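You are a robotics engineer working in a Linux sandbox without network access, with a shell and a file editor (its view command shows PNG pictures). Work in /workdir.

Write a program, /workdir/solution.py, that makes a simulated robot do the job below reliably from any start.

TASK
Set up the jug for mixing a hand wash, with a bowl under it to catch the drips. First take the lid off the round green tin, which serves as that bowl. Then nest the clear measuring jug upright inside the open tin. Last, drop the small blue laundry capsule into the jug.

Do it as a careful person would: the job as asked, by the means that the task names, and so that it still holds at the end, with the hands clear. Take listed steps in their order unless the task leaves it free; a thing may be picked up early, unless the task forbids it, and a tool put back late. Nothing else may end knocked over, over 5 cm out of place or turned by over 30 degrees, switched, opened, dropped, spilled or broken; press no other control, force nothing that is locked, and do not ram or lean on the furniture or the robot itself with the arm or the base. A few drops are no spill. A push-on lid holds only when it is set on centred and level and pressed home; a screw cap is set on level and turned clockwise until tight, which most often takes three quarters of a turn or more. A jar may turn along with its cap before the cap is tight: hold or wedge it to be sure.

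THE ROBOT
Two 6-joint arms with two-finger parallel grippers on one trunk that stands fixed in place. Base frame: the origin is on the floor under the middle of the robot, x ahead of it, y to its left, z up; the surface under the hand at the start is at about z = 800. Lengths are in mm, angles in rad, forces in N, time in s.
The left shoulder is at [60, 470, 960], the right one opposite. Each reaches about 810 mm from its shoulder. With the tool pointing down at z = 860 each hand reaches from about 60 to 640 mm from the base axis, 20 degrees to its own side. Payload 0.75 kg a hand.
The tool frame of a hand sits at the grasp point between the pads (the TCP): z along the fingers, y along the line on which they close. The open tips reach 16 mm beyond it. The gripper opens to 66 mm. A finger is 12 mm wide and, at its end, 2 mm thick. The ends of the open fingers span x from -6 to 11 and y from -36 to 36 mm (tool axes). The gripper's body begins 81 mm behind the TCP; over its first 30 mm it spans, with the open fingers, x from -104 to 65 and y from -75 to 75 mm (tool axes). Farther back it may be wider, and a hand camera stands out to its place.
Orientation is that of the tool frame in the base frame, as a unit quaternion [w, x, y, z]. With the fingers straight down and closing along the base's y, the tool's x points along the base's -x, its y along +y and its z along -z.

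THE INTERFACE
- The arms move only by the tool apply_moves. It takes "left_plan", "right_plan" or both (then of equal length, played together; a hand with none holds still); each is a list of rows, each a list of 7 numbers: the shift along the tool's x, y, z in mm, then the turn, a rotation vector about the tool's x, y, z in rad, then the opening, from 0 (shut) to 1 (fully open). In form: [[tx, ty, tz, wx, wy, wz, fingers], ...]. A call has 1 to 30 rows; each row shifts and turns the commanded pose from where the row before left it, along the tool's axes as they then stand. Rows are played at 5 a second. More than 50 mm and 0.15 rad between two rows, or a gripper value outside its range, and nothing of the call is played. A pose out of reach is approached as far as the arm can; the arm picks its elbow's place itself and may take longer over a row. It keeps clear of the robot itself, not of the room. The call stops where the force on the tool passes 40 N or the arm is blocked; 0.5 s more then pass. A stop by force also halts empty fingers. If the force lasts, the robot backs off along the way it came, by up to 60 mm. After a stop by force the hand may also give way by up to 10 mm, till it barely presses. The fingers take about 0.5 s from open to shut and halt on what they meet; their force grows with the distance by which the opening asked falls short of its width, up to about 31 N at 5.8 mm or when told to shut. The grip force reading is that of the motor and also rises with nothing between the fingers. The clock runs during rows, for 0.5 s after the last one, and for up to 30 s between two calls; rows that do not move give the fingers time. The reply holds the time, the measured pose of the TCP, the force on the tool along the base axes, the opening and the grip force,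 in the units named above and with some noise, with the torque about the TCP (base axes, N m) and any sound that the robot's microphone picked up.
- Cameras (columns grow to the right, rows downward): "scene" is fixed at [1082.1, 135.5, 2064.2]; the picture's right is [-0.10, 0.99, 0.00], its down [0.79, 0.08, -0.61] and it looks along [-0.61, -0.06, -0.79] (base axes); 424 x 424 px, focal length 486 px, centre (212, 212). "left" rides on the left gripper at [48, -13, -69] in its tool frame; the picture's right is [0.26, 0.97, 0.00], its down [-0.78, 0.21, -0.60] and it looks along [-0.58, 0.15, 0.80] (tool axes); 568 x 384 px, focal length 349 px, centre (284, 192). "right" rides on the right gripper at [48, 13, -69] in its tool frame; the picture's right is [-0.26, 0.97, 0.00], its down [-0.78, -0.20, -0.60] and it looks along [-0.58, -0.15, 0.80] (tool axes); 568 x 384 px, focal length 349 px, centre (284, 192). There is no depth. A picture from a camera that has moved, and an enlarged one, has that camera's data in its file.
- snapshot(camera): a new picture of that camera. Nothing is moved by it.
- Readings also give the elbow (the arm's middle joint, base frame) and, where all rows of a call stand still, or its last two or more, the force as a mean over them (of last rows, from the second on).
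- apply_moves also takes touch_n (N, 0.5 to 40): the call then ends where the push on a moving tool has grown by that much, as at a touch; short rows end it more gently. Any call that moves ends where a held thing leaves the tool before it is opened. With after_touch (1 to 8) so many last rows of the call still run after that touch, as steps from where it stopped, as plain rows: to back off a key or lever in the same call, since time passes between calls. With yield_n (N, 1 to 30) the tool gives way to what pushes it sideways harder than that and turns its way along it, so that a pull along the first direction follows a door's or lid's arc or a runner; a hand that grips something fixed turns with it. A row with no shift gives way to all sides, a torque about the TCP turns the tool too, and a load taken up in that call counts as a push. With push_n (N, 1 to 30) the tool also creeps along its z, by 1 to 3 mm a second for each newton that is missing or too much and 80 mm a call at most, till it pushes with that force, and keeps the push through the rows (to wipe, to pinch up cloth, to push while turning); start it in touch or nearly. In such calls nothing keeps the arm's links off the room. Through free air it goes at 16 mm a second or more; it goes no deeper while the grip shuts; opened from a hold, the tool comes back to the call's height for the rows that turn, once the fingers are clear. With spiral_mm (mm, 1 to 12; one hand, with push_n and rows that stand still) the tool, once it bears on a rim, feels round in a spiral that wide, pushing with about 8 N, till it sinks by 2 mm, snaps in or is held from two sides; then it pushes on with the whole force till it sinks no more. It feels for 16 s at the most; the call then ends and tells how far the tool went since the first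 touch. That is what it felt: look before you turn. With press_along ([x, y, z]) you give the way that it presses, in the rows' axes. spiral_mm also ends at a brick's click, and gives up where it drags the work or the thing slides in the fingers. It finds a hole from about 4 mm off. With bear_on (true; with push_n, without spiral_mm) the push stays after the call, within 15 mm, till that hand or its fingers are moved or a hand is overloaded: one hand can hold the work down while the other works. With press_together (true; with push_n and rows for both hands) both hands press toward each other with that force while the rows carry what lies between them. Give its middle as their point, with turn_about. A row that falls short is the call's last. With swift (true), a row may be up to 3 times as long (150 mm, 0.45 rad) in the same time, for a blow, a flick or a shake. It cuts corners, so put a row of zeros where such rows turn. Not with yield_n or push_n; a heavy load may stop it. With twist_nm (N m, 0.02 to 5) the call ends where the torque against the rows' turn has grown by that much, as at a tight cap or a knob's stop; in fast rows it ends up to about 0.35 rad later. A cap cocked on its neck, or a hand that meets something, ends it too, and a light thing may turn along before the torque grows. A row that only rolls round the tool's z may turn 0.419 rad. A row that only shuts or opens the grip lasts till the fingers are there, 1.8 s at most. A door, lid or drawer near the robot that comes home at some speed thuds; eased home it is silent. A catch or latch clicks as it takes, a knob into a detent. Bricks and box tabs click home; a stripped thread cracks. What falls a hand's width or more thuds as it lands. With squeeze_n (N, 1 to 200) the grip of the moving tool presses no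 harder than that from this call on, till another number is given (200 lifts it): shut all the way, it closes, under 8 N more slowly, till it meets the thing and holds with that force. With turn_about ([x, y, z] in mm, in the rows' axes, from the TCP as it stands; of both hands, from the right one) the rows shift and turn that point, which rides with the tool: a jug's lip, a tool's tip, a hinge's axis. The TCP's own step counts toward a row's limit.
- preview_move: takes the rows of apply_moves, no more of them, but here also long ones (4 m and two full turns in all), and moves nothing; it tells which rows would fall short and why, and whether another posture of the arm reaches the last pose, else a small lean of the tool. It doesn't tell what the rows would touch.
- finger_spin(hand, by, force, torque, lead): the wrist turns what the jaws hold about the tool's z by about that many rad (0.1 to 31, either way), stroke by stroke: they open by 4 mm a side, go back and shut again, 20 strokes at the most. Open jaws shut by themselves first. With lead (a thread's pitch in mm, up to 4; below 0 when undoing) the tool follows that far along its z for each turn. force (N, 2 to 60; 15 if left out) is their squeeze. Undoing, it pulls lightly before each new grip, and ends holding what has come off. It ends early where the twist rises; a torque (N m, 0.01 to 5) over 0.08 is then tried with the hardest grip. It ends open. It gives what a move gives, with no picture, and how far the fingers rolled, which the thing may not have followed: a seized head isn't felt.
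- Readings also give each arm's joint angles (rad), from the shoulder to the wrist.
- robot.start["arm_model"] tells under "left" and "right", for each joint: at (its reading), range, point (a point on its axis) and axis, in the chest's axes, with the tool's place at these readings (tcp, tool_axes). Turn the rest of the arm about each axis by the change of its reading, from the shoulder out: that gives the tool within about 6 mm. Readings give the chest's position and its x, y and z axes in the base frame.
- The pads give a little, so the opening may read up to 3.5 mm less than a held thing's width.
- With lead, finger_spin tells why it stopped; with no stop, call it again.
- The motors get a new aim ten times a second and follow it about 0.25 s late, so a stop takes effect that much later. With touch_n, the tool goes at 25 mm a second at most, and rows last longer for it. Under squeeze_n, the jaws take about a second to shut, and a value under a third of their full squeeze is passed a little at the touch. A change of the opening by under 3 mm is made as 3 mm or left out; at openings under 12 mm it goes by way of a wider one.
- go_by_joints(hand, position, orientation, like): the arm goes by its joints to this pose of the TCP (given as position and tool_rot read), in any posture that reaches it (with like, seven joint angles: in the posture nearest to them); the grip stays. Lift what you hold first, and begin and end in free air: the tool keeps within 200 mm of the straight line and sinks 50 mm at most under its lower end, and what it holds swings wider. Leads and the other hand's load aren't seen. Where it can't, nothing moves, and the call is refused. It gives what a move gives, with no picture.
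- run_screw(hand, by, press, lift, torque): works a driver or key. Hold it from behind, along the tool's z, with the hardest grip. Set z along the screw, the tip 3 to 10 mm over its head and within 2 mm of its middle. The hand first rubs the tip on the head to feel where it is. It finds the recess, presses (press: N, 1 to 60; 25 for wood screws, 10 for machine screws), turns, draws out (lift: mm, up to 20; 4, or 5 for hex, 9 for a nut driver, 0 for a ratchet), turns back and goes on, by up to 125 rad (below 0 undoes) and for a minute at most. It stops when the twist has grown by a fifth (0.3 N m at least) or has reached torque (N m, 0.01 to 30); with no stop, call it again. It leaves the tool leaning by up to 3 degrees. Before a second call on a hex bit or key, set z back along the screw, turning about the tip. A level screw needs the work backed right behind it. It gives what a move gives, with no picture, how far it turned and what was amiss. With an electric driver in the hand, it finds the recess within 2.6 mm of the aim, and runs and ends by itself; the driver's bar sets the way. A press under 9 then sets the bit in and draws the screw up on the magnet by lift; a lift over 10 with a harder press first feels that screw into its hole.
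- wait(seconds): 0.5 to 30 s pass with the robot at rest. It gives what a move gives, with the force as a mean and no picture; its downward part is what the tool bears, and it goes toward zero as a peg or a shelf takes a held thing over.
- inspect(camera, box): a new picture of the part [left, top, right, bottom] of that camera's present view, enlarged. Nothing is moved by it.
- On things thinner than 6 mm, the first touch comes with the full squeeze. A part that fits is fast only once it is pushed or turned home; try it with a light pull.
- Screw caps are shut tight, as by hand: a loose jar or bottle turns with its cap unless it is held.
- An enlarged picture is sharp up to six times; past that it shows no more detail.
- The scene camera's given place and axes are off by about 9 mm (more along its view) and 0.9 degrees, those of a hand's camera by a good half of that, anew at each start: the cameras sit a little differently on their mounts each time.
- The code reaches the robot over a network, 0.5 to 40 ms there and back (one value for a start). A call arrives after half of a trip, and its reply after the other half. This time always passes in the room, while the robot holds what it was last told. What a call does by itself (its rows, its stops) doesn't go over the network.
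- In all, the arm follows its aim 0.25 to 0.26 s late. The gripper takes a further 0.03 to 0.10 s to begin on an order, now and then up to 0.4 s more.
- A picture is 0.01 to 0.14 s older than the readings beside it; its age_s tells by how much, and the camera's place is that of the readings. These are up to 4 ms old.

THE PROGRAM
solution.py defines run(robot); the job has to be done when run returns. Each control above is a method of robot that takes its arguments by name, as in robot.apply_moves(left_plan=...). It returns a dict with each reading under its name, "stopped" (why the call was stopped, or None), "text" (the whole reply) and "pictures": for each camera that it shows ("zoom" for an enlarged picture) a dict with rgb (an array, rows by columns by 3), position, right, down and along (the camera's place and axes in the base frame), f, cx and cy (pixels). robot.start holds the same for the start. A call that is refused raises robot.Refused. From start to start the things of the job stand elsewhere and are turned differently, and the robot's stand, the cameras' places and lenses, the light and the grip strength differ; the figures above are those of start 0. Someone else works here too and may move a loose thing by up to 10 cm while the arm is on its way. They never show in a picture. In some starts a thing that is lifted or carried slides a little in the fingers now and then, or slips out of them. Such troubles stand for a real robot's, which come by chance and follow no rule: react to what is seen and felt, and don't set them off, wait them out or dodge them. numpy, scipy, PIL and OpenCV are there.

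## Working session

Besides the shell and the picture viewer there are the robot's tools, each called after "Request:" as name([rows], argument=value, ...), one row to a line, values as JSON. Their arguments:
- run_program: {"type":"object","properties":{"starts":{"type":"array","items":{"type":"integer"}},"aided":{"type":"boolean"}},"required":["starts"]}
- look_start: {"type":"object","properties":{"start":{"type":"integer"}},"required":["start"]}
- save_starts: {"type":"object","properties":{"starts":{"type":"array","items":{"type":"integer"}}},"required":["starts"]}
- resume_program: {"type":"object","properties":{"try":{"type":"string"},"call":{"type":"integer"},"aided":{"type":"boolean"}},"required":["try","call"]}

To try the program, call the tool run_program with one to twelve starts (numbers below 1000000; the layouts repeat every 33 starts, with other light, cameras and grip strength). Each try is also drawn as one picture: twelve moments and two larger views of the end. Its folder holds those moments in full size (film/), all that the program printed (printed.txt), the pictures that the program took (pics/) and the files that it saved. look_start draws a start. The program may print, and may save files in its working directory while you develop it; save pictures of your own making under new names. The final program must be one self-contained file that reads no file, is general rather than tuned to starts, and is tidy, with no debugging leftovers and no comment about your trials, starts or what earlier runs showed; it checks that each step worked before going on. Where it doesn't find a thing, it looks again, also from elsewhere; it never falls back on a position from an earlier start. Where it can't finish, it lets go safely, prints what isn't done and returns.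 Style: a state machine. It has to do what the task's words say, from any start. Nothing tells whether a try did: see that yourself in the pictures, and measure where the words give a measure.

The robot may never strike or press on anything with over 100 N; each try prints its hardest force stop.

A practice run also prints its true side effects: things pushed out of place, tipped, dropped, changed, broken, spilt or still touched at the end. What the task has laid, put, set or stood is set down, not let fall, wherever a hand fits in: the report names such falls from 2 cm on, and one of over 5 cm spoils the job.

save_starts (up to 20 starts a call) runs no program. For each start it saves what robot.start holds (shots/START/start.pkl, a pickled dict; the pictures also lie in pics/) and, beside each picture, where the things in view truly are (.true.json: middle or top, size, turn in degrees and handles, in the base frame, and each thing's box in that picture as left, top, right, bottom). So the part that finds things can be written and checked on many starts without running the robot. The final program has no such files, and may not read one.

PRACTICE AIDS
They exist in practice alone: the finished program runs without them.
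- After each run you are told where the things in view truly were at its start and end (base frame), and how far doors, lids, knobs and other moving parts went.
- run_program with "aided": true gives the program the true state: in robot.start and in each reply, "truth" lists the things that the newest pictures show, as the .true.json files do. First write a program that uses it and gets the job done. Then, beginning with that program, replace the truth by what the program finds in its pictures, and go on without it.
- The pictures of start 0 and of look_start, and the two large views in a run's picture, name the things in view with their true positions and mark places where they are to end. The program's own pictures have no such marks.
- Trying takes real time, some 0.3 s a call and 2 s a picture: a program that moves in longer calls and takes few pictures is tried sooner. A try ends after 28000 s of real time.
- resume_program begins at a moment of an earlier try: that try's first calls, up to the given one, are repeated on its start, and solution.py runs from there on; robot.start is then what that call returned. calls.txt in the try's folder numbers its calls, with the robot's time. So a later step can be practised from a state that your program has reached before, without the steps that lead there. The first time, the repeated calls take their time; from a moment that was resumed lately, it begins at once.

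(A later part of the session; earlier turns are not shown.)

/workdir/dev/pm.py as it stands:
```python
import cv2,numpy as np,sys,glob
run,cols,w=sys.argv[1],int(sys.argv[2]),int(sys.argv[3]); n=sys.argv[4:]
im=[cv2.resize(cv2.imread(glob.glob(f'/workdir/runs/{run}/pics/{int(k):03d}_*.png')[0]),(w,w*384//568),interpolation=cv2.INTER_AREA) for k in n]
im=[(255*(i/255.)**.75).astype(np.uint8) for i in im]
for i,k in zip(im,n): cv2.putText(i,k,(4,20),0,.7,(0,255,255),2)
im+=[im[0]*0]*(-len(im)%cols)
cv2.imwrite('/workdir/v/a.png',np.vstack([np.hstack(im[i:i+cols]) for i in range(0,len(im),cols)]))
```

Request:
run_program(starts=[429,430,431,432,433,434,435,436,437,438,439])

```text
start 429: the program ran to its end; ended at 206 s after 127 calls; force stops 0; side effects: none; picture: runs/047_start429/film.png
truly, at the start (base frame, mm): mending tin middle [370.0, -344.0, 830.0], turned -90.0 degrees; measuring jug middle [317.0, -125.0, 872.0], turned 135.0 degrees; laundry capsule middle [485.0, -98.0, 809.0], turned 50.0 degrees; lid middle [370.0, -344.0, 863.0], turned -90.0 degrees; chevron reflector middle [554.0, -430.0, 800.0], its own corners [[527.0, -392.0, 800.0], [527.0, -468.0, 800.0], [590.0, -430.0, 800.0], [590.0, -430.0, 800.0]], 100% lying open; reflector strip middle [570.0, 460.0, 800.0], its own corners [[563.0, 531.0, 800.0], [553.0, 391.0, 800.0], [578.0, 389.0, 800.0], [588.0, 529.0, 800.0]], 100% lying open
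truly, at the end (base frame, mm): mending tin middle [370.0, -344.0, 830.0], turned -90.0 degrees; measuring jug middle [358.0, -333.0, 876.0], turned 139.0 degrees; laundry capsule middle [360.0, -354.0, 817.0], turned -140.0 degrees; lid middle [430.0, -534.0, 817.0], turned -88.0 degrees; pressing cloth middle [463.0, 699.0, 801.0], its own corners [[296.0, 816.0, 801.0], [300.0, 592.0, 801.0], [620.0, 591.0, 801.0], [616.0, 815.0, 801.0]], 100% lying open
truly, parts that move: dial turns from 0 (shut) to 355 (open) degrees: 0 at the start, 0 to 0 on the way, 0 at the end

start 430: the program ran to its end; ended at 291 s after 168 calls; force stops 0; side effects: none; picture: runs/047_start430/film.png
truly, at the start (base frame, mm): mending tin middle [448.0, -130.0, 830.0], turned -90.0 degrees; measuring jug middle [305.0, 120.0, 872.0], turned -154.0 degrees; laundry capsule middle [458.0, -9.0, 809.0], turned 27.0 degrees; lid middle [448.0, -130.0, 863.0], turned -90.0 degrees
truly, at the end (base frame, mm): mending tin middle [448.0, -132.0, 830.0], turned -88.0 degrees; measuring jug middle [432.0, -134.0, 876.0], turned -163.0 degrees; laundry capsule middle [447.0, -133.0, 817.0], turned 60.0 degrees; lid middle [373.0, -313.0, 817.0], turned -82.0 degrees; reflector strip middle [520.0, 510.0, 800.0], its own corners [[513.0, 581.0, 800.0], [503.0, 441.0, 800.0], [527.0, 439.0, 800.0], [537.0, 579.0, 800.0]], 100% lying open; dial middle [520.0, -690.0, 848.0], turned to 0.0 degrees (shut 0.0, open 355.0); lint roller middle [260.0, -750.0, 826.0], turned -78.0 degrees; ruler middle [360.0, -750.0, 801.0], turned -94.0 degrees; pencil middle [420.0, -730.0, 804.0], turned -81.0 degrees; chevron reflector middle [504.0, -380.0, 800.0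], its own corners [[477.0, -342.0, 800.0], [477.0, -418.0, 800.0], [540.0, -380.0, 800.0], [540.0, -380.0, 800.0]], 100% lying open; pressing cloth middle [413.0, 749.0, 801.0], its own corners [[246.0, 866.0, 801.0], [249.0, 642.0, 801.0], [569.0, 641.0, 801.0], [566.0, 865.0, 801.0]], 100% lying open
truly, parts that move: dial turns from 0 (shut) to 355 (open) degrees: 0 at the start, 0 to 0 on the way, 0 at the end
DROP_CAPSULE: stopped in row 6 (right hand): the held thing left the tool; the commanded pose is now the measured one

start 431: the program ran to its end; ended at 220 s after 139 calls; force stops 0; side effects: none; picture: runs/047_start431/film.png
truly, at the start (base frame, mm): mending tin middle [370.0, -174.0, 830.0], turned -90.0 degrees; measuring jug middle [307.0, 17.0, 872.0], turned 6.0 degrees; laundry capsule middle [474.0, 30.0, 809.0], turned 61.0 degrees; lid middle [370.0, -174.0, 863.0], turned -90.0 degrees; thread spool middle [470.0, 226.0, 821.0], turned -90.0 degrees
truly, at the end (base frame, mm): mending tin middle [370.0, -174.0, 830.0], turned -90.0 degrees; measuring jug middle [388.0, -169.0, 876.0], turned 8.0 degrees; laundry capsule middle [391.0, -179.0, 817.0], turned -32.0 degrees; lid middle [420.0, -372.0, 817.0], turned -84.0 degrees; lint roller middle [310.0, -750.0, 826.0], turned -78.0 degrees

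start 432: the program ran to its end; ended at 269 s after 155 calls; force stops 0; side effects: none; picture: runs/047_start432/film.png
truly, at the start (base frame, mm): mending tin middle [370.0, -147.0, 830.0], turned -90.0 degrees; measuring jug middle [337.0, 138.0, 872.0], turned 44.0 degrees; laundry capsule middle [502.0, -40.0, 809.0], turned 159.0 degrees; lid middle [370.0, -147.0, 863.0], turned -90.0 degrees; thread spool middle [470.0, 253.0, 821.0], turned -90.0 degrees
truly, at the end (base frame, mm): mending tin middle [371.0, -147.0, 830.0], turned -90.0 degrees; measuring jug middle [386.0, -157.0, 876.0], turned -35.0 degrees; laundry capsule middle [370.0, -140.0, 817.0], turned -144.0 degrees; lid middle [407.0, -341.0, 817.0], turned -97.0 degrees; pressing cloth middle [463.0, 699.0, 801.0], its own corners [[296.0, 816.0, 801.0], [299.0, 592.0, 801.0], [619.0, 591.0, 801.0], [616.0, 815.0, 801.0]], 100% lying open
NEST_JUG: the jug is no longer where it was

start 433: the program ran to its end; ended at 222 s after 132 calls; force stops 0; side effects: none; picture: runs/047_start433/film.png
truly, at the start (base frame, mm): mending tin middle [320.0, -86.0, 830.0], turned -90.0 degrees; measuring jug middle [301.0, 182.0, 872.0], turned 85.0 degrees; laundry capsule middle [432.0, 130.0, 809.0], turned -162.0 degrees; lid middle [320.0, -86.0, 863.0], turned -90.0 degrees; thread spool middle [420.0, 314.0, 821.0], turned -90.0 degrees
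truly, at the end (base frame, mm): mending tin middle [320.0, -88.0, 830.0], turned -90.0 degrees; measuring jug middle [313.0, -70.0, 876.0], turned 104.0 degrees; laundry capsule middle [308.0, -79.0, 817.0], turned 48.0 degrees; thread spool middle [420.0, 314.0, 821.0], turned -90.0 degrees; lid middle [360.0, -278.0, 817.0], turned -96.0 degrees; dial middle [520.0, -690.0, 848.0], turned to 0.0 degrees (shut 0.0, open 355.0); chevron reflector middle [504.0, -380.0, 800.0], its own corners [[477.0, -342.0, 800.0], [477.0, -418.0, 800.0], [540.0, -380.0, 800.0], [540.0, -380.0, 800.0]], 100% lying open; lint roller middle [260.0, -750.0, 826.0], turned -78.0 degrees; pencil middle [420.0, -730.0, 804.0], turned -81.0 degrees; ruler middle [360.0, -750.0, 801.0], turned -94.0 degrees
truly, parts that move: dial turns from 0 (shut) to 355 (open) degrees: 0 at the start, 0 to 0 on the way, 0 at the end

start 434: the program ran to its end; ended at 272 s after 148 calls; force stops 0; side effects: none; picture: runs/047_start434/film.png
truly, at the start (base frame, mm): mending tin middle [370.0, 41.0, 830.0], turned -90.0 degrees; measuring jug middle [313.0, 424.0, 872.0], turned -177.0 degrees; laundry capsule middle [440.0, 161.0, 809.0], turned 46.0 degrees; lint roller middle [310.0, -700.0, 826.0], turned -78.0 degrees; ruler middle [410.0, -700.0, 801.0], turned -94.0 degrees; lid middle [370.0, 41.0, 863.0], turned -90.0 degrees; thread spool middle [470.0, 441.0, 821.0], turned -90.0 degrees; pencil middle [470.0, -680.0, 804.0], turned -81.0 degrees; dial middle [570.0, -640.0, 848.0], turned to 0.0 degrees (shut 0.0, open 355.0)
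truly, at the end (base frame, mm): mending tin middle [371.0, 40.0, 830.0], turned -90.0 degrees; measuring jug middle [352.0, 35.0, 876.0], turned -171.0 degrees; laundry capsule middle [383.0, 39.0, 817.0], turned -95.0 degrees; thread spool middle [470.0, 441.0, 821.0], turned -90.0 degrees; lint roller middle [310.0, -700.0, 826.0], turned -78.0 degrees; ruler middle [410.0, -700.0, 801.0], turned -94.0 degrees; pencil middle [470.0, -680.0, 804.0], turned -81.0 degrees; dial middle [570.0, -640.0, 848.0], turned to 0.0 degrees (shut 0.0, open 355.0)
truly, parts that move: dial turns from 0 (shut) to 355 (open) degrees: 0 at the start, 0 to 0 on the way, 0 at the end; linen spray bottle trigger turns from 0 (shut) to 20 (open) degrees: -0 at the start, -0 to -0 on the way, -0 at the end
NEST_JUG: the jug is no longer where it was

start 435: the program ran to its end; ended at 288 s after 172 calls; force stops 0; side effects: none; picture: runs/047_start435/film.png
truly, at the start (base frame, mm): mending tin middle [320.0, -167.0, 830.0], turned -90.0 degrees; measuring jug middle [264.0, 116.0, 872.0], turned 122.0 degrees; laundry capsule middle [437.0, 10.0, 809.0], turned -23.0 degrees; lid middle [320.0, -167.0, 863.0], turned -90.0 degrees; thread spool middle [420.0, 233.0, 821.0], turned -90.0 degrees
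truly, at the end (base frame, mm): mending tin middle [320.0, -167.0, 830.0], turned -90.0 degrees; measuring jug middle [306.0, -160.0, 876.0], turned 146.0 degrees; laundry capsule middle [334.0, -182.0, 817.0], turned -47.0 degrees; lid middle [350.0, -361.0, 817.0], turned -84.0 degrees; dial middle [520.0, -690.0, 848.0], turned to 0.0 degrees (shut 0.0, open 355.0); lint roller middle [260.0, -750.0, 826.0], turned -78.0 degrees; chevron reflector middle [504.0, -380.0, 800.0], its own corners [[477.0, -342.0, 800.0], [477.0, -418.0, 800.0], [540.0, -380.0, 800.0], [540.0, -380.0, 800.0]], 100% lying open; pencil middle [420.0, -730.0, 804.0], turned -81.0 degrees; ruler middle [360.0, -750.0, 801.0], turned -94.0 degrees
truly, parts that move: dial turns from 0 (shut) to 355 (open) degrees: 0 at the start, 0 to 0 on the way, 0 at the end
NEST_JUG: the tin is not under the jug

start 436: the program ran to its end; ended at 239 s after 141 calls; force stops 0; side effects: none; picture: runs/047_start436/film.png
truly, at the start (base frame, mm): mending tin middle [320.0, -9.0, 830.0], turned -90.0 degrees; measuring jug middle [391.0, 250.0, 872.0], turned -167.0 degrees; laundry capsule middle [437.0, -31.0, 809.0], turned 49.0 degrees; lid middle [320.0, -9.0, 863.0], turned -90.0 degrees; thread spool middle [420.0, 391.0, 821.0], turned -90.0 degrees; chevron reflector middle [504.0, -380.0, 800.0], its own corners [[477.0, -342.0, 800.0], [477.0, -418.0, 800.0], [540.0, -380.0, 800.0], [540.0, -380.0, 800.0]], 100% lying open; dial middle [520.0, -690.0, 848.0], turned to 0.0 degrees (shut 0.0, open 355.0)
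truly, at the end (base frame, mm): mending tin middle [320.0, -9.0, 830.0], turned -91.0 degrees; measuring jug middle [304.0, -15.0, 876.0], turned -164.0 degrees; laundry capsule middle [308.0, -15.0, 826.0], turned -57.0 degrees; dial middle [520.0, -690.0, 848.0], turned to 0.0 degrees (shut 0.0, open 355.0); chevron reflector middle [504.0, -380.0, 800.0], its own corners [[477.0, -342.0, 800.0], [477.0, -418.0, 800.0], [540.0, -380.0, 800.0], [540.0, -380.0, 800.0]], 100% lying open; lint roller middle [260.0, -750.0, 826.0], turned -78.0 degrees; pencil middle [420.0, -730.0, 804.0], turned -81.0 degrees; ruler middle [360.0, -750.0, 801.0], turned -94.0 degrees; lid middle [328.0, -208.0, 817.0], turned -89.0 degrees
truly, parts that move: dial turns from 0 (shut) to 355 (open) degrees: 0 at the start, 0 to 0 on the way, 0 at the end

start 437: the program ran to its end; ended at 249 s after 147 calls; force stops 0; side effects: none; picture: runs/047_start437/film.png
truly, at the start (base frame, mm): mending tin middle [370.0, -299.0, 830.0], turned -90.0 degrees; measuring jug middle [352.0, -126.0, 872.0], turned -1.0 degrees; laundry capsule middle [499.0, -115.0, 809.0], turned -87.0 degrees; lid middle [370.0, -299.0, 863.0], turned -90.0 degrees
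truly, at the end (base frame, mm): mending tin middle [370.0, -299.0, 830.0], turned -90.0 degrees; measuring jug middle [386.0, -300.0, 876.0], turned -9.0 degrees; laundry capsule middle [367.0, -280.0, 817.0], turned -14.0 degrees; lid middle [422.0, -493.0, 817.0], turned -89.0 degrees; pressing cloth middle [463.0, 699.0, 801.0], its own corners [[296.0, 816.0, 801.0], [300.0, 592.0, 801.0], [620.0, 591.0, 801.0], [616.0, 815.0, 801.0]], 100% lying open
truly, parts that move: dial turns from 0 (shut) to 355 (open) degrees: 0 at the start, 0 to 0 on the way, 0 at the end
NEST_JUG: the jug is no longer where it was

start 438: the program ran to its end; ended at 331 s after 189 calls; force stops 0; side effects: none; picture: runs/047_start438/film.png
truly, at the start (base frame, mm): mending tin middle [370.0, 13.0, 830.0], turned -90.0 degrees; measuring jug middle [441.0, 264.0, 872.0], turned 120.0 degrees; laundry capsule middle [492.0, -10.0, 809.0], turned 72.0 degrees; lid middle [370.0, 13.0, 863.0], turned -90.0 degrees
truly, at the end (base frame, mm): mending tin middle [369.0, 12.0, 830.0], turned -90.0 degrees; measuring jug middle [366.0, 31.0, 876.0], turned 95.0 degrees; laundry capsule middle [384.0, 28.0, 817.0], turned -141.0 degrees; lint roller middle [310.0, -750.0, 826.0], turned -78.0 degrees

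start 439: the program ran to its end; ended at 212 s after 128 calls; force stops 0; side effects: none; picture: runs/047_start439/film.png
truly, at the start (base frame, mm): mending tin middle [320.0, -187.0, 830.0], turned -90.0 degrees; measuring jug middle [359.0, 63.0, 872.0], turned -154.0 degrees; laundry capsule middle [465.0, -173.0, 809.0], turned 138.0 degrees; lid middle [320.0, -187.0, 863.0], turned -90.0 degrees; thread spool middle [420.0, 213.0, 821.0], turned -90.0 degrees; chevron reflector middle [504.0, -380.0, 800.0], its own corners [[477.0, -342.0, 800.0], [477.0, -418.0, 800.0], [540.0, -380.0, 800.0], [540.0, -380.0, 800.0]], 100% lying open
truly, at the end (base frame, mm): mending tin middle [321.0, -188.0, 830.0], turned -90.0 degrees; measuring jug middle [306.0, -190.0, 876.0], turned -168.0 degrees; laundry capsule middle [328.0, -193.0, 817.0], turned 101.0 degrees; lid middle [338.0, -386.0, 817.0], turned -86.0 degrees; dial middle [520.0, -690.0, 848.0], turned to 0.0 degrees (shut 0.0, open 355.0); chevron reflector middle [504.0, -380.0, 800.0], its own corners [[477.0, -342.0, 800.0], [477.0, -418.0, 800.0], [540.0, -380.0, 800.0], [540.0, -380.0, 800.0]], 100% lying open; lint roller middle [260.0, -750.0, 826.0], turned -78.0 degrees; pencil middle [420.0, -730.0, 804.0], turned -81.0 degrees; ruler middle [360.0, -750.0, 801.0], turned -94.0 degrees
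truly, parts that move: dial turns from 0 (shut) to 355 (open) degrees: 0 at the start, 0 to 0 on the way, 0 at the end
```

```bash
cd /workdir; for s in 430 435; do ls runs/047_start$s/pics | grep png | sed 's/.png//' | tr '\n' ' '; echo; done; sed -n 105,168p runs/047_start430/calls.txt | paste - - - - - -
```

```text
000_left 000_right 000_scene 006_left 012_right 016_scene 018_right 021_right 023_right 026_right 031_right 034_right 036_right 038_right 042_right 044_right 047_right 049_right 067_right 070_right 076_left 078_left 085_right 087_right 089_right 092_right 095_right 098_right 100_right 102_right 105_right 107_right 109_right 110_right 124_right 126_right 129_right 132_right 134_right 137_right 139_right 144_right 145_right 147_right 149_right 151_right 161_right 163_right 165_right 171_left 173_left 175_left 177_left 181_left 186_left 196_right 199_right 
000_left 000_right 000_scene 006_left 012_right 016_scene 018_right 021_right 023_right 026_right 030_right 032_right 035_right 037_right 041_right 043_right 045_right 048_right 065_right 067_right 071_left 074_left 080_right 082_right 084_right 087_right 089_right 092_right 095_right 097_right 099_right 102_right 106_right 122_right 124_right 128_left 131_left 136_right 138_right 140_right 142_right 146_right 148_right 150_right 153_right 155_right 157_right 158_right 172_right 175_right 177_right 181_right 183_right 185_right 187_right 190_right 193_right 201_right 203_right 
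105 169.8 s apply_moves	106 169.8 s snapshot	107 174.2 s apply_moves	108 175.1 s apply_moves	109 175.1 s snapshot	110 177.2 s apply_moves
111 177.3 s snapshot	112 179.0 s apply_moves	113 179.1 s snapshot	114 180.1 s apply_moves	115 180.1 s snapshot	116 185.1 s apply_moves
117 186.7 s apply_moves	118 189.0 s apply_moves	119 189.0 s snapshot	120 189.6 s snapshot	121 191.3 s apply_moves	122 191.3 s snapshot
123 193.1 s apply_moves	124 193.1 s snapshot	125 194.2 s apply_moves	126 194.2 s snapshot	127 197.5 s apply_moves	128 199.0 s apply_moves
129 201.4 s apply_moves	130 202.3 s apply_moves	131 205.4 s apply_moves	132 207.6 s go_by_joints	133 211.9 s apply_moves	134 211.9 s snapshot
135 215.0 s apply_moves	136 215.0 s snapshot	137 220.7 s apply_moves	138 220.8 s snapshot	139 227.3 s apply_moves	140 228.2 s apply_moves
141 233.3 s apply_moves	142 234.3 s apply_moves	143 234.3 s snapshot	144 236.2 s apply_moves	145 236.2 s snapshot	146 238.0 s apply_moves
147 238.0 s snapshot	148 239.1 s apply_moves	149 239.1 s snapshot	150 242.3 s apply_moves	151 244.6 s apply_moves	152 244.6 s snapshot
153 250.4 s apply_moves	154 256.1 s apply_moves	155 259.4 s apply_moves	156 259.5 s snapshot	157 263.4 s apply_moves	158 265.3 s apply_moves
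159 267.5 s apply_moves	160 269.8 s apply_moves	161 271.2 s apply_moves	162 276.9 s apply_moves	163 279.3 s apply_moves	164 281.7 s apply_moves
165 281.7 s snapshot	166 284.9 s apply_moves	167 284.9 s snapshot	168 291.4 s apply_moves		
```

Request:
run_program(starts=[440,441,442,443,444,445,446,447,448,449,450])

```text
start 440: the program ran to its end; ended at 254 s after 145 calls; force stops 0; side effects: none; picture: runs/048_start440/film.png
truly, at the start (base frame, mm): mending tin middle [370.0, 35.0, 830.0], turned -90.0 degrees; measuring jug middle [303.0, 412.0, 872.0], turned 73.0 degrees; laundry capsule middle [379.0, 162.0, 809.0], turned 166.0 degrees; thread spool middle [470.0, 435.0, 821.0], turned -90.0 degrees; lint roller middle [310.0, -700.0, 826.0], turned -78.0 degrees; ruler middle [410.0, -700.0, 801.0], turned -94.0 degrees; pencil middle [470.0, -680.0, 804.0], turned -81.0 degrees; dial middle [570.0, -640.0, 848.0], turned to 0.0 degrees (shut 0.0, open 355.0)
truly, at the end (base frame, mm): mending tin middle [372.0, 34.0, 830.0], turned -90.0 degrees; measuring jug middle [389.0, 26.0, 876.0], turned -21.0 degrees; laundry capsule middle [371.0, 17.0, 817.0], turned 131.0 degrees; thread spool middle [470.0, 435.0, 821.0], turned -90.0 degrees; lint roller middle [310.0, -700.0, 826.0], turned -78.0 degrees; ruler middle [410.0, -700.0, 801.0], turned -94.0 degrees; pencil middle [470.0, -680.0, 804.0], turned -81.0 degrees; dial middle [570.0, -640.0, 848.0], turned to 0.0 degrees (shut 0.0, open 355.0)
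truly, parts that move: dial turns from 0 (shut) to 355 (open) degrees: 0 at the start, 0 to 0 on the way, 0 at the end
NEST_JUG: the jug is no longer where it was

start 441: the program ran to its end; ended at 282 s after 152 calls; force stops 0; side effects: none; picture: runs/048_start441/film.png
truly, at the start (base frame, mm): mending tin middle [370.0, -83.0, 830.0], turned -90.0 degrees; measuring jug middle [356.0, 220.0, 872.0], turned -79.0 degrees; laundry capsule middle [514.0, 161.0, 809.0], turned 19.0 degrees; thread spool middle [470.0, 317.0, 821.0], turned -90.0 degrees; lid middle [370.0, -83.0, 863.0], turned -90.0 degrees; chevron reflector middle [554.0, -380.0, 800.0], its own corners [[527.0, -342.0, 800.0], [527.0, -418.0, 800.0], [590.0, -380.0, 800.0], [590.0, -380.0, 800.0]], 100% lying open
truly, at the end (base frame, mm): mending tin middle [370.0, -84.0, 830.0], turned -90.0 degrees; measuring jug middle [372.0, -102.0, 876.0], turned -84.0 degrees; laundry capsule middle [382.0, -88.0, 817.0], turned -105.0 degrees; thread spool middle [470.0, 317.0, 821.0], turned -90.0 degrees; lint roller middle [310.0, -750.0, 826.0], turned -78.0 degrees
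truly, parts that move: dial turns from 0 (shut) to 355 (open) degrees: 0 at the start, 0 to 0 on the way, 0 at the end
DROP_CAPSULE: the capsule is no longer where it was

start 442: the program ran to its end; ended at 236 s after 139 calls; force stops 0; side effects: none; picture: runs/048_start442/film.png
truly, at the start (base frame, mm): mending tin middle [370.0, -276.0, 830.0], turned -90.0 degrees; measuring jug middle [326.0, 0.0, 872.0], turned 8.0 degrees; laundry capsule middle [525.0, -136.0, 809.0], turned -3.0 degrees; lid middle [370.0, -276.0, 863.0], turned -90.0 degrees; chevron reflector middle [554.0, -330.0, 800.0], its own corners [[527.0, -292.0, 800.0], [527.0, -368.0, 800.0], [590.0, -330.0, 800.0], [590.0, -330.0, 800.0]], 100% lying open
truly, at the end (base frame, mm): mending tin middle [370.0, -276.0, 830.0], turned -90.0 degrees; measuring jug middle [389.0, -279.0, 876.0], turned -10.0 degrees; laundry capsule middle [362.0, -279.0, 829.0], turned 82.0 degrees; lid middle [472.0, -454.0, 817.0], turned -85.0 degrees; lint roller middle [310.0, -700.0, 826.0], turned -78.0 degrees; ruler middle [410.0, -700.0, 801.0], turned -94.0 degrees; pencil middle [470.0, -680.0, 804.0], turned -81.0 degrees; dial middle [570.0, -640.0, 848.0], turned to 0.0 degrees (shut 0.0, open 355.0)
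truly, parts that move: dial turns from 0 (shut) to 355 (open) degrees: 0 at the start, 0 to 0 on the way, 0 at the end
NEST_JUG: the jug is no longer where it was

start 443: the program ran to its end; ended at 332 s after 185 calls; force stops 0; side effects: none; picture: runs/048_start443/film.png
truly, at the start (base frame, mm): mending tin middle [370.0, -204.0, 830.0], turned -90.0 degrees; measuring jug middle [311.0, 135.0, 872.0], turned -162.0 degrees; laundry capsule middle [525.0, -140.0, 809.0], turned 6.0 degrees; lid middle [370.0, -204.0, 863.0], turned -90.0 degrees; thread spool middle [470.0, 196.0, 821.0], turned -90.0 degrees; chevron reflector middle [554.0, -330.0, 800.0], its own corners [[527.0, -292.0, 800.0], [527.0, -368.0, 800.0], [590.0, -330.0, 800.0], [590.0, -330.0, 800.0]], 100% lying open
truly, at the end (base frame, mm): mending tin middle [368.0, -206.0, 830.0], turned -90.0 degrees; measuring jug middle [348.0, -205.0, 876.0], turned -170.0 degrees; laundry capsule middle [358.0, -191.0, 817.0], turned -67.0 degrees; lid middle [430.0, -386.0, 817.0], turned -88.0 degrees; lint roller middle [310.0, -700.0, 826.0], turned -78.0 degrees; ruler middle [410.0, -700.0, 801.0], turned -94.0 degrees; pencil middle [470.0, -680.0, 804.0], turned -81.0 degrees; dial middle [570.0, -640.0, 848.0], turned to 0.0 degrees (shut 0.0, open 355.0)
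truly, parts that move: dial turns from 0 (shut) to 355 (open) degrees: 0 at the start, 0 to 0 on the way, 0 at the end
NEST_JUG: the jug is no longer where it was

start 444: the program ran to its end; ended at 208 s after 137 calls; force stops 0; side effects: none; picture: runs/048_start444/film.png
truly, at the start (base frame, mm): mending tin middle [320.0, -130.0, 830.0], turned -90.0 degrees; measuring jug middle [303.0, 60.0, 872.0], turned 78.0 degrees; laundry capsule middle [471.0, -59.0, 809.0], turned -61.0 degrees; lid middle [320.0, -130.0, 863.0], turned -90.0 degrees; thread spool middle [420.0, 270.0, 821.0], turned -90.0 degrees; chevron reflector middle [504.0, -330.0, 800.0], its own corners [[477.0, -292.0, 800.0], [477.0, -368.0, 800.0], [540.0, -330.0, 800.0], [540.0, -330.0, 800.0]], 100% lying open
truly, at the end (base frame, mm): mending tin middle [319.0, -131.0, 830.0], turned -90.0 degrees; measuring jug middle [316.0, -116.0, 876.0], turned 106.0 degrees; laundry capsule middle [339.0, -122.0, 829.0], turned 136.0 degrees; lid middle [322.0, -327.0, 817.0], turned -97.0 degrees; lint roller middle [260.0, -700.0, 826.0], turned -78.0 degrees; ruler middle [360.0, -700.0, 801.0], turned -94.0 degrees; dial middle [520.0, -640.0, 848.0], turned to 0.0 degrees (shut 0.0, open 355.0); pencil middle [420.0, -680.0, 804.0], turned -81.0 degrees; thread spool middle [420.0, 270.0, 821.0], turned -90.0 degrees; reflector strip middle [520.0, 560.0, 800.0], its own corners [[513.0, 631.0, 800.0], [503.0, 491.0, 800.0], [528.0, 489.0, 800.0], [538.0, 629.0, 800.0]], 100% lying open; kitchen timer middle [520.0, -640.0, 817.0], turned -102.0 degrees
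truly, parts that move: dial turns from 0 (shut) to 355 (open) degrees: 0 at the start, 0 to 0 on the way, 0 at the end
NEST_JUG: the jug is no longer where it was

start 445: the program ran to its end; ended at 308 s after 171 calls; force stops 0; side effects: none; picture: runs/048_start445/film.png
truly, at the start (base frame, mm): mending tin middle [422.0, -130.0, 830.0], turned -90.0 degrees; measuring jug middle [352.0, 215.0, 872.0], turned -113.0 degrees; laundry capsule middle [530.0, 8.0, 809.0], turned 160.0 degrees; lid middle [422.0, -130.0, 863.0], turned -90.0 degrees; thread spool middle [522.0, 270.0, 821.0], turned -90.0 degrees
truly, at the end (base frame, mm): mending tin middle [421.0, -131.0, 830.0], turned -90.0 degrees; measuring jug middle [419.0, -149.0, 876.0], turned -103.0 degrees; laundry capsule middle [436.0, -129.0, 817.0], turned -106.0 degrees; lid middle [416.0, -336.0, 817.0], turned -96.0 degrees; lint roller middle [310.0, -750.0, 826.0], turned -78.0 degrees; ruler middle [410.0, -750.0, 801.0], turned -94.0 degrees
truly, parts that move: dial turns from 0 (shut) to 355 (open) degrees: 0 at the start, 0 to 0 on the way, 0 at the end

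start 446: the program ran to its end; ended at 196 s after 126 calls; force stops 0; side effects: none; picture: runs/048_start446/film.png
truly, at the start (base frame, mm): mending tin middle [370.0, -325.0, 830.0], turned -90.0 degrees; measuring jug middle [322.0, 6.0, 872.0], turned 120.0 degrees; laundry capsule middle [538.0, -150.0, 809.0], turned 76.0 degrees; lid middle [370.0, -325.0, 863.0], turned -90.0 degrees; chevron reflector middle [554.0, -430.0, 800.0], its own corners [[527.0, -392.0, 800.0], [527.0, -468.0, 800.0], [590.0, -430.0, 800.0], [590.0, -430.0, 800.0]], 100% lying open
truly, at the end (base frame, mm): mending tin middle [370.0, -325.0, 830.0], turned -90.0 degrees; measuring jug middle [363.0, -310.0, 876.0], turned 118.0 degrees; laundry capsule middle [388.0, -324.0, 817.0], turned 39.0 degrees; lid middle [378.0, -519.0, 817.0], turned -91.0 degrees
truly, parts that move: dial turns from 0 (shut) to 355 (open) degrees: 0 at the start, 0 to 0 on the way, 0 at the end

start 447: the program ran to its end; ended at 377 s after 221 calls; force stops 0; side effects: none; picture: runs/048_start447/film.png
truly, at the start (base frame, mm): mending tin middle [420.0, -146.0, 830.0], turned -90.0 degrees; measuring jug middle [449.0, 112.0, 872.0], turned -153.0 degrees; laundry capsule middle [532.0, -123.0, 809.0], turned -118.0 degrees; lid middle [420.0, -146.0, 863.0], turned -90.0 degrees; thread spool middle [520.0, 254.0, 821.0], turned -90.0 degrees
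truly, at the end (base frame, mm): mending tin middle [418.0, -147.0, 830.0], turned -90.0 degrees; measuring jug middle [400.0, -147.0, 876.0], turned -174.0 degrees; laundry capsule middle [423.0, -133.0, 817.0], turned -164.0 degrees; lint roller middle [360.0, -600.0, 826.0], turned -78.0 degrees; ruler middle [460.0, -600.0, 801.0], turned -94.0 degrees; lid middle [480.0, -339.0, 817.0], turned -95.0 degrees; pencil middle [520.0, -580.0, 804.0], turned -81.0 degrees; linen spray bottle trigger middle [620.0, -729.0, 980.0], turned to -0.0 degrees (shut 0.0, open 20.0)
truly, parts that move: dial turns from 0 (shut) to 355 (open) degrees: 0 at the start, 0 to 0 on the way, 0 at the end; linen spray bottle trigger turns from 0 (shut) to 20 (open) degrees: -0 at the start, -0 to -0 on the way, -0 at the end

start 448: the program ran to its end; ended at 247 s after 148 calls; force stops 0; side effects: none; picture: runs/048_start448/film.png
truly, at the start (base frame, mm): mending tin middle [370.0, -265.0, 830.0], turned -90.0 degrees; measuring jug middle [330.0, 58.0, 872.0], turned -147.0 degrees; laundry capsule middle [519.0, -98.0, 809.0], turned -97.0 degrees; lid middle [370.0, -265.0, 863.0], turned -90.0 degrees
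truly, at the end (base frame, mm): mending tin middle [370.0, -265.0, 830.0], turned -90.0 degrees; measuring jug middle [352.0, -266.0, 876.0], turned -173.0 degrees; laundry capsule middle [377.0, -255.0, 817.0], turned 165.0 degrees; lid middle [373.0, -455.0, 817.0], turned -86.0 degrees; lint roller middle [310.0, -750.0, 826.0], turned -78.0 degrees; ruler middle [410.0, -750.0, 801.0], turned -94.0 degrees
truly, parts that move: dial turns from 0 (shut) to 355 (open) degrees: 0 at the start, 0 to 0 on the way, 0 at the end
NEST_JUG: the jug is no longer where it was

start 449: the program ran to its end; ended at 215 s after 127 calls; force stops 0; side effects: none; picture: runs/048_start449/film.png
truly, at the start (base frame, mm): mending tin middle [370.0, -76.0, 830.0], turned -90.0 degrees; measuring jug middle [353.0, 104.0, 872.0], turned -89.0 degrees; laundry capsule middle [508.0, 12.0, 809.0], turned -7.0 degrees; lid middle [370.0, -76.0, 863.0], turned -90.0 degrees; thread spool middle [470.0, 324.0, 821.0], turned -90.0 degrees
truly, at the end (base frame, mm): mending tin middle [370.0, -77.0, 830.0], turned -90.0 degrees; measuring jug middle [374.0, -92.0, 876.0], turned -82.0 degrees; laundry capsule middle [375.0, -77.0, 817.0], turned 59.0 degrees

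start 450: the program ran to its end; ended at 235 s after 135 calls; force stops 0; side effects: none; picture: runs/048_start450/film.png
truly, at the start (base frame, mm): mending tin middle [370.0, -28.0, 830.0], turned -90.0 degrees; measuring jug middle [363.0, 248.0, 872.0], turned 4.0 degrees; laundry capsule middle [488.0, 139.0, 809.0], turned -76.0 degrees; lid middle [370.0, -28.0, 863.0], turned -90.0 degrees; thread spool middle [470.0, 372.0, 821.0], turned -90.0 degrees
truly, at the end (base frame, mm): mending tin middle [370.0, -28.0, 830.0], turned -90.0 degrees; measuring jug middle [386.0, -37.0, 876.0], turned -17.0 degrees; laundry capsule middle [385.0, -18.0, 817.0], turned 84.0 degrees; lid middle [395.0, -227.0, 817.0], turned -110.0 degrees; chevron reflector middle [554.0, -430.0, 800.0], its own corners [[527.0, -392.0, 800.0], [527.0, -468.0, 800.0], [590.0, -430.0, 800.0], [590.0, -430.0, 800.0]], 100% lying open
```

```bash
cd /workdir; ls runs/048_start443/pics | grep png | sed 's/.png//' | tr '\n' ' '; python3 dev/pm.py 047_start430 6 300 132 139 144 151 163 165 && cp v/a.png v/c1.png && python3 dev/pm.py 047_start435 6 300 92 95 97 99 102 124 && cp v/a.png v/c2.png && python3 -c "
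import cv2,numpy as np
cv2.imwrite('v/a.png',np.vstack([cv2.imread('v/c1.png'),cv2.imread('v/c2.png')]))"
```

```text
000_left 000_right 000_scene 006_left 012_right 016_scene 018_right 022_left 026_right 029_right 034_right 036_right 039_right 041_right 045_right 047_right 049_right 052_right 070_right 072_right 076_left 080_right 085_right 092_right 094_right 098_left 102_right 105_right 110_left 112_left 114_left 116_left 120_left 122_left 124_left 139_right 141_right 144_right 146_right 151_right 153_right 155_right 157_right 160_right 163_right 165_right 167_right 169_right 171_right 172_right 185_right 188_right 190_right 195_right 197_right 199_right 201_right 204_right 206_right 214_right 216_right 
```

View /workdir/v/a.png

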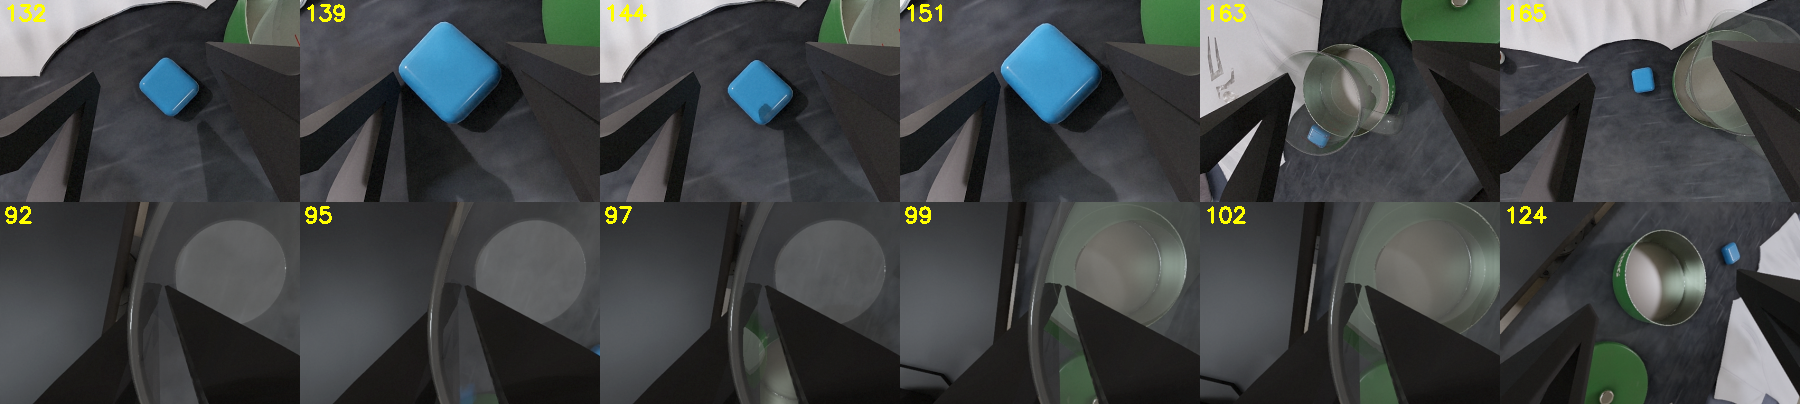

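View /workdir/runs/048_start443/film.png

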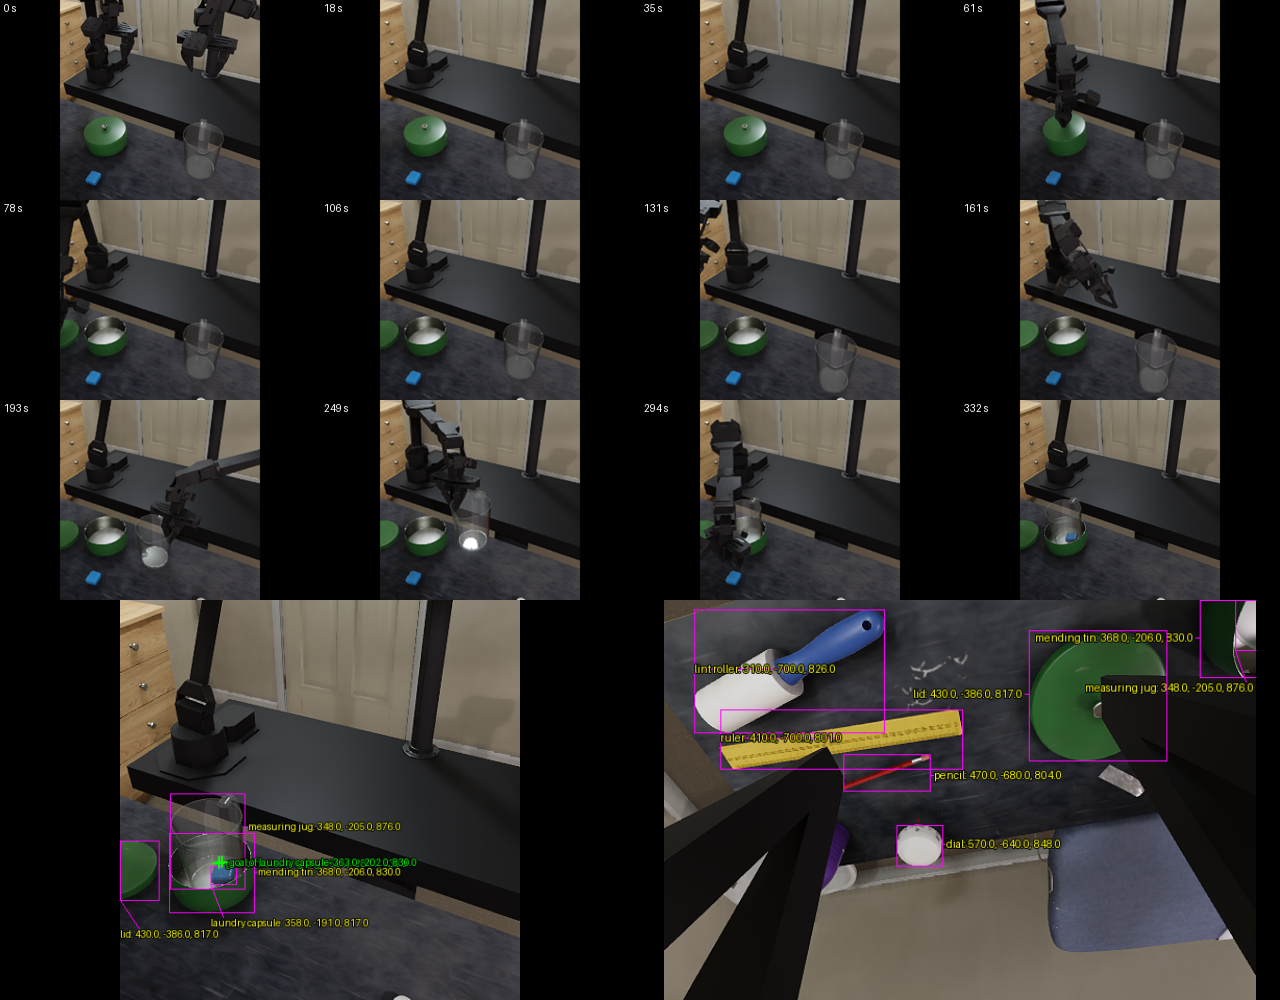

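```bash
cd /workdir && cmp solution.py bak/v9.py && echo same; grep -nE "truth|open\(|pickle|imwrite|imread|debug|TODO|trial" solution.py; grep -nE "^(import|from) |print\(" solution.py; cat runs/04[678]_*/printed.txt | sort | uniq -c
```

```text
same
11:from collections import Counter
12:from contextlib import suppress
13:from copy import copy
14:from dataclasses import dataclass, field, replace
15:from enum import Enum, auto
16:from functools import cache, lru_cache, partial
18:import cv2
19:import numpy as np
20:from scipy.spatial.transform import Rotation
1813:                print(f"{state.name}: {trouble}")
1817:            print(f"Not done: {STEPS[step]}.")
      1 DROP_CAPSULE: stopped in row 6 (right hand): the held thing left the tool; the commanded pose is now the measured one
      1 DROP_CAPSULE: the capsule is no longer where it was
     11 NEST_JUG: the jug is no longer where it was
      1 NEST_JUG: the tin is not under the jug
```

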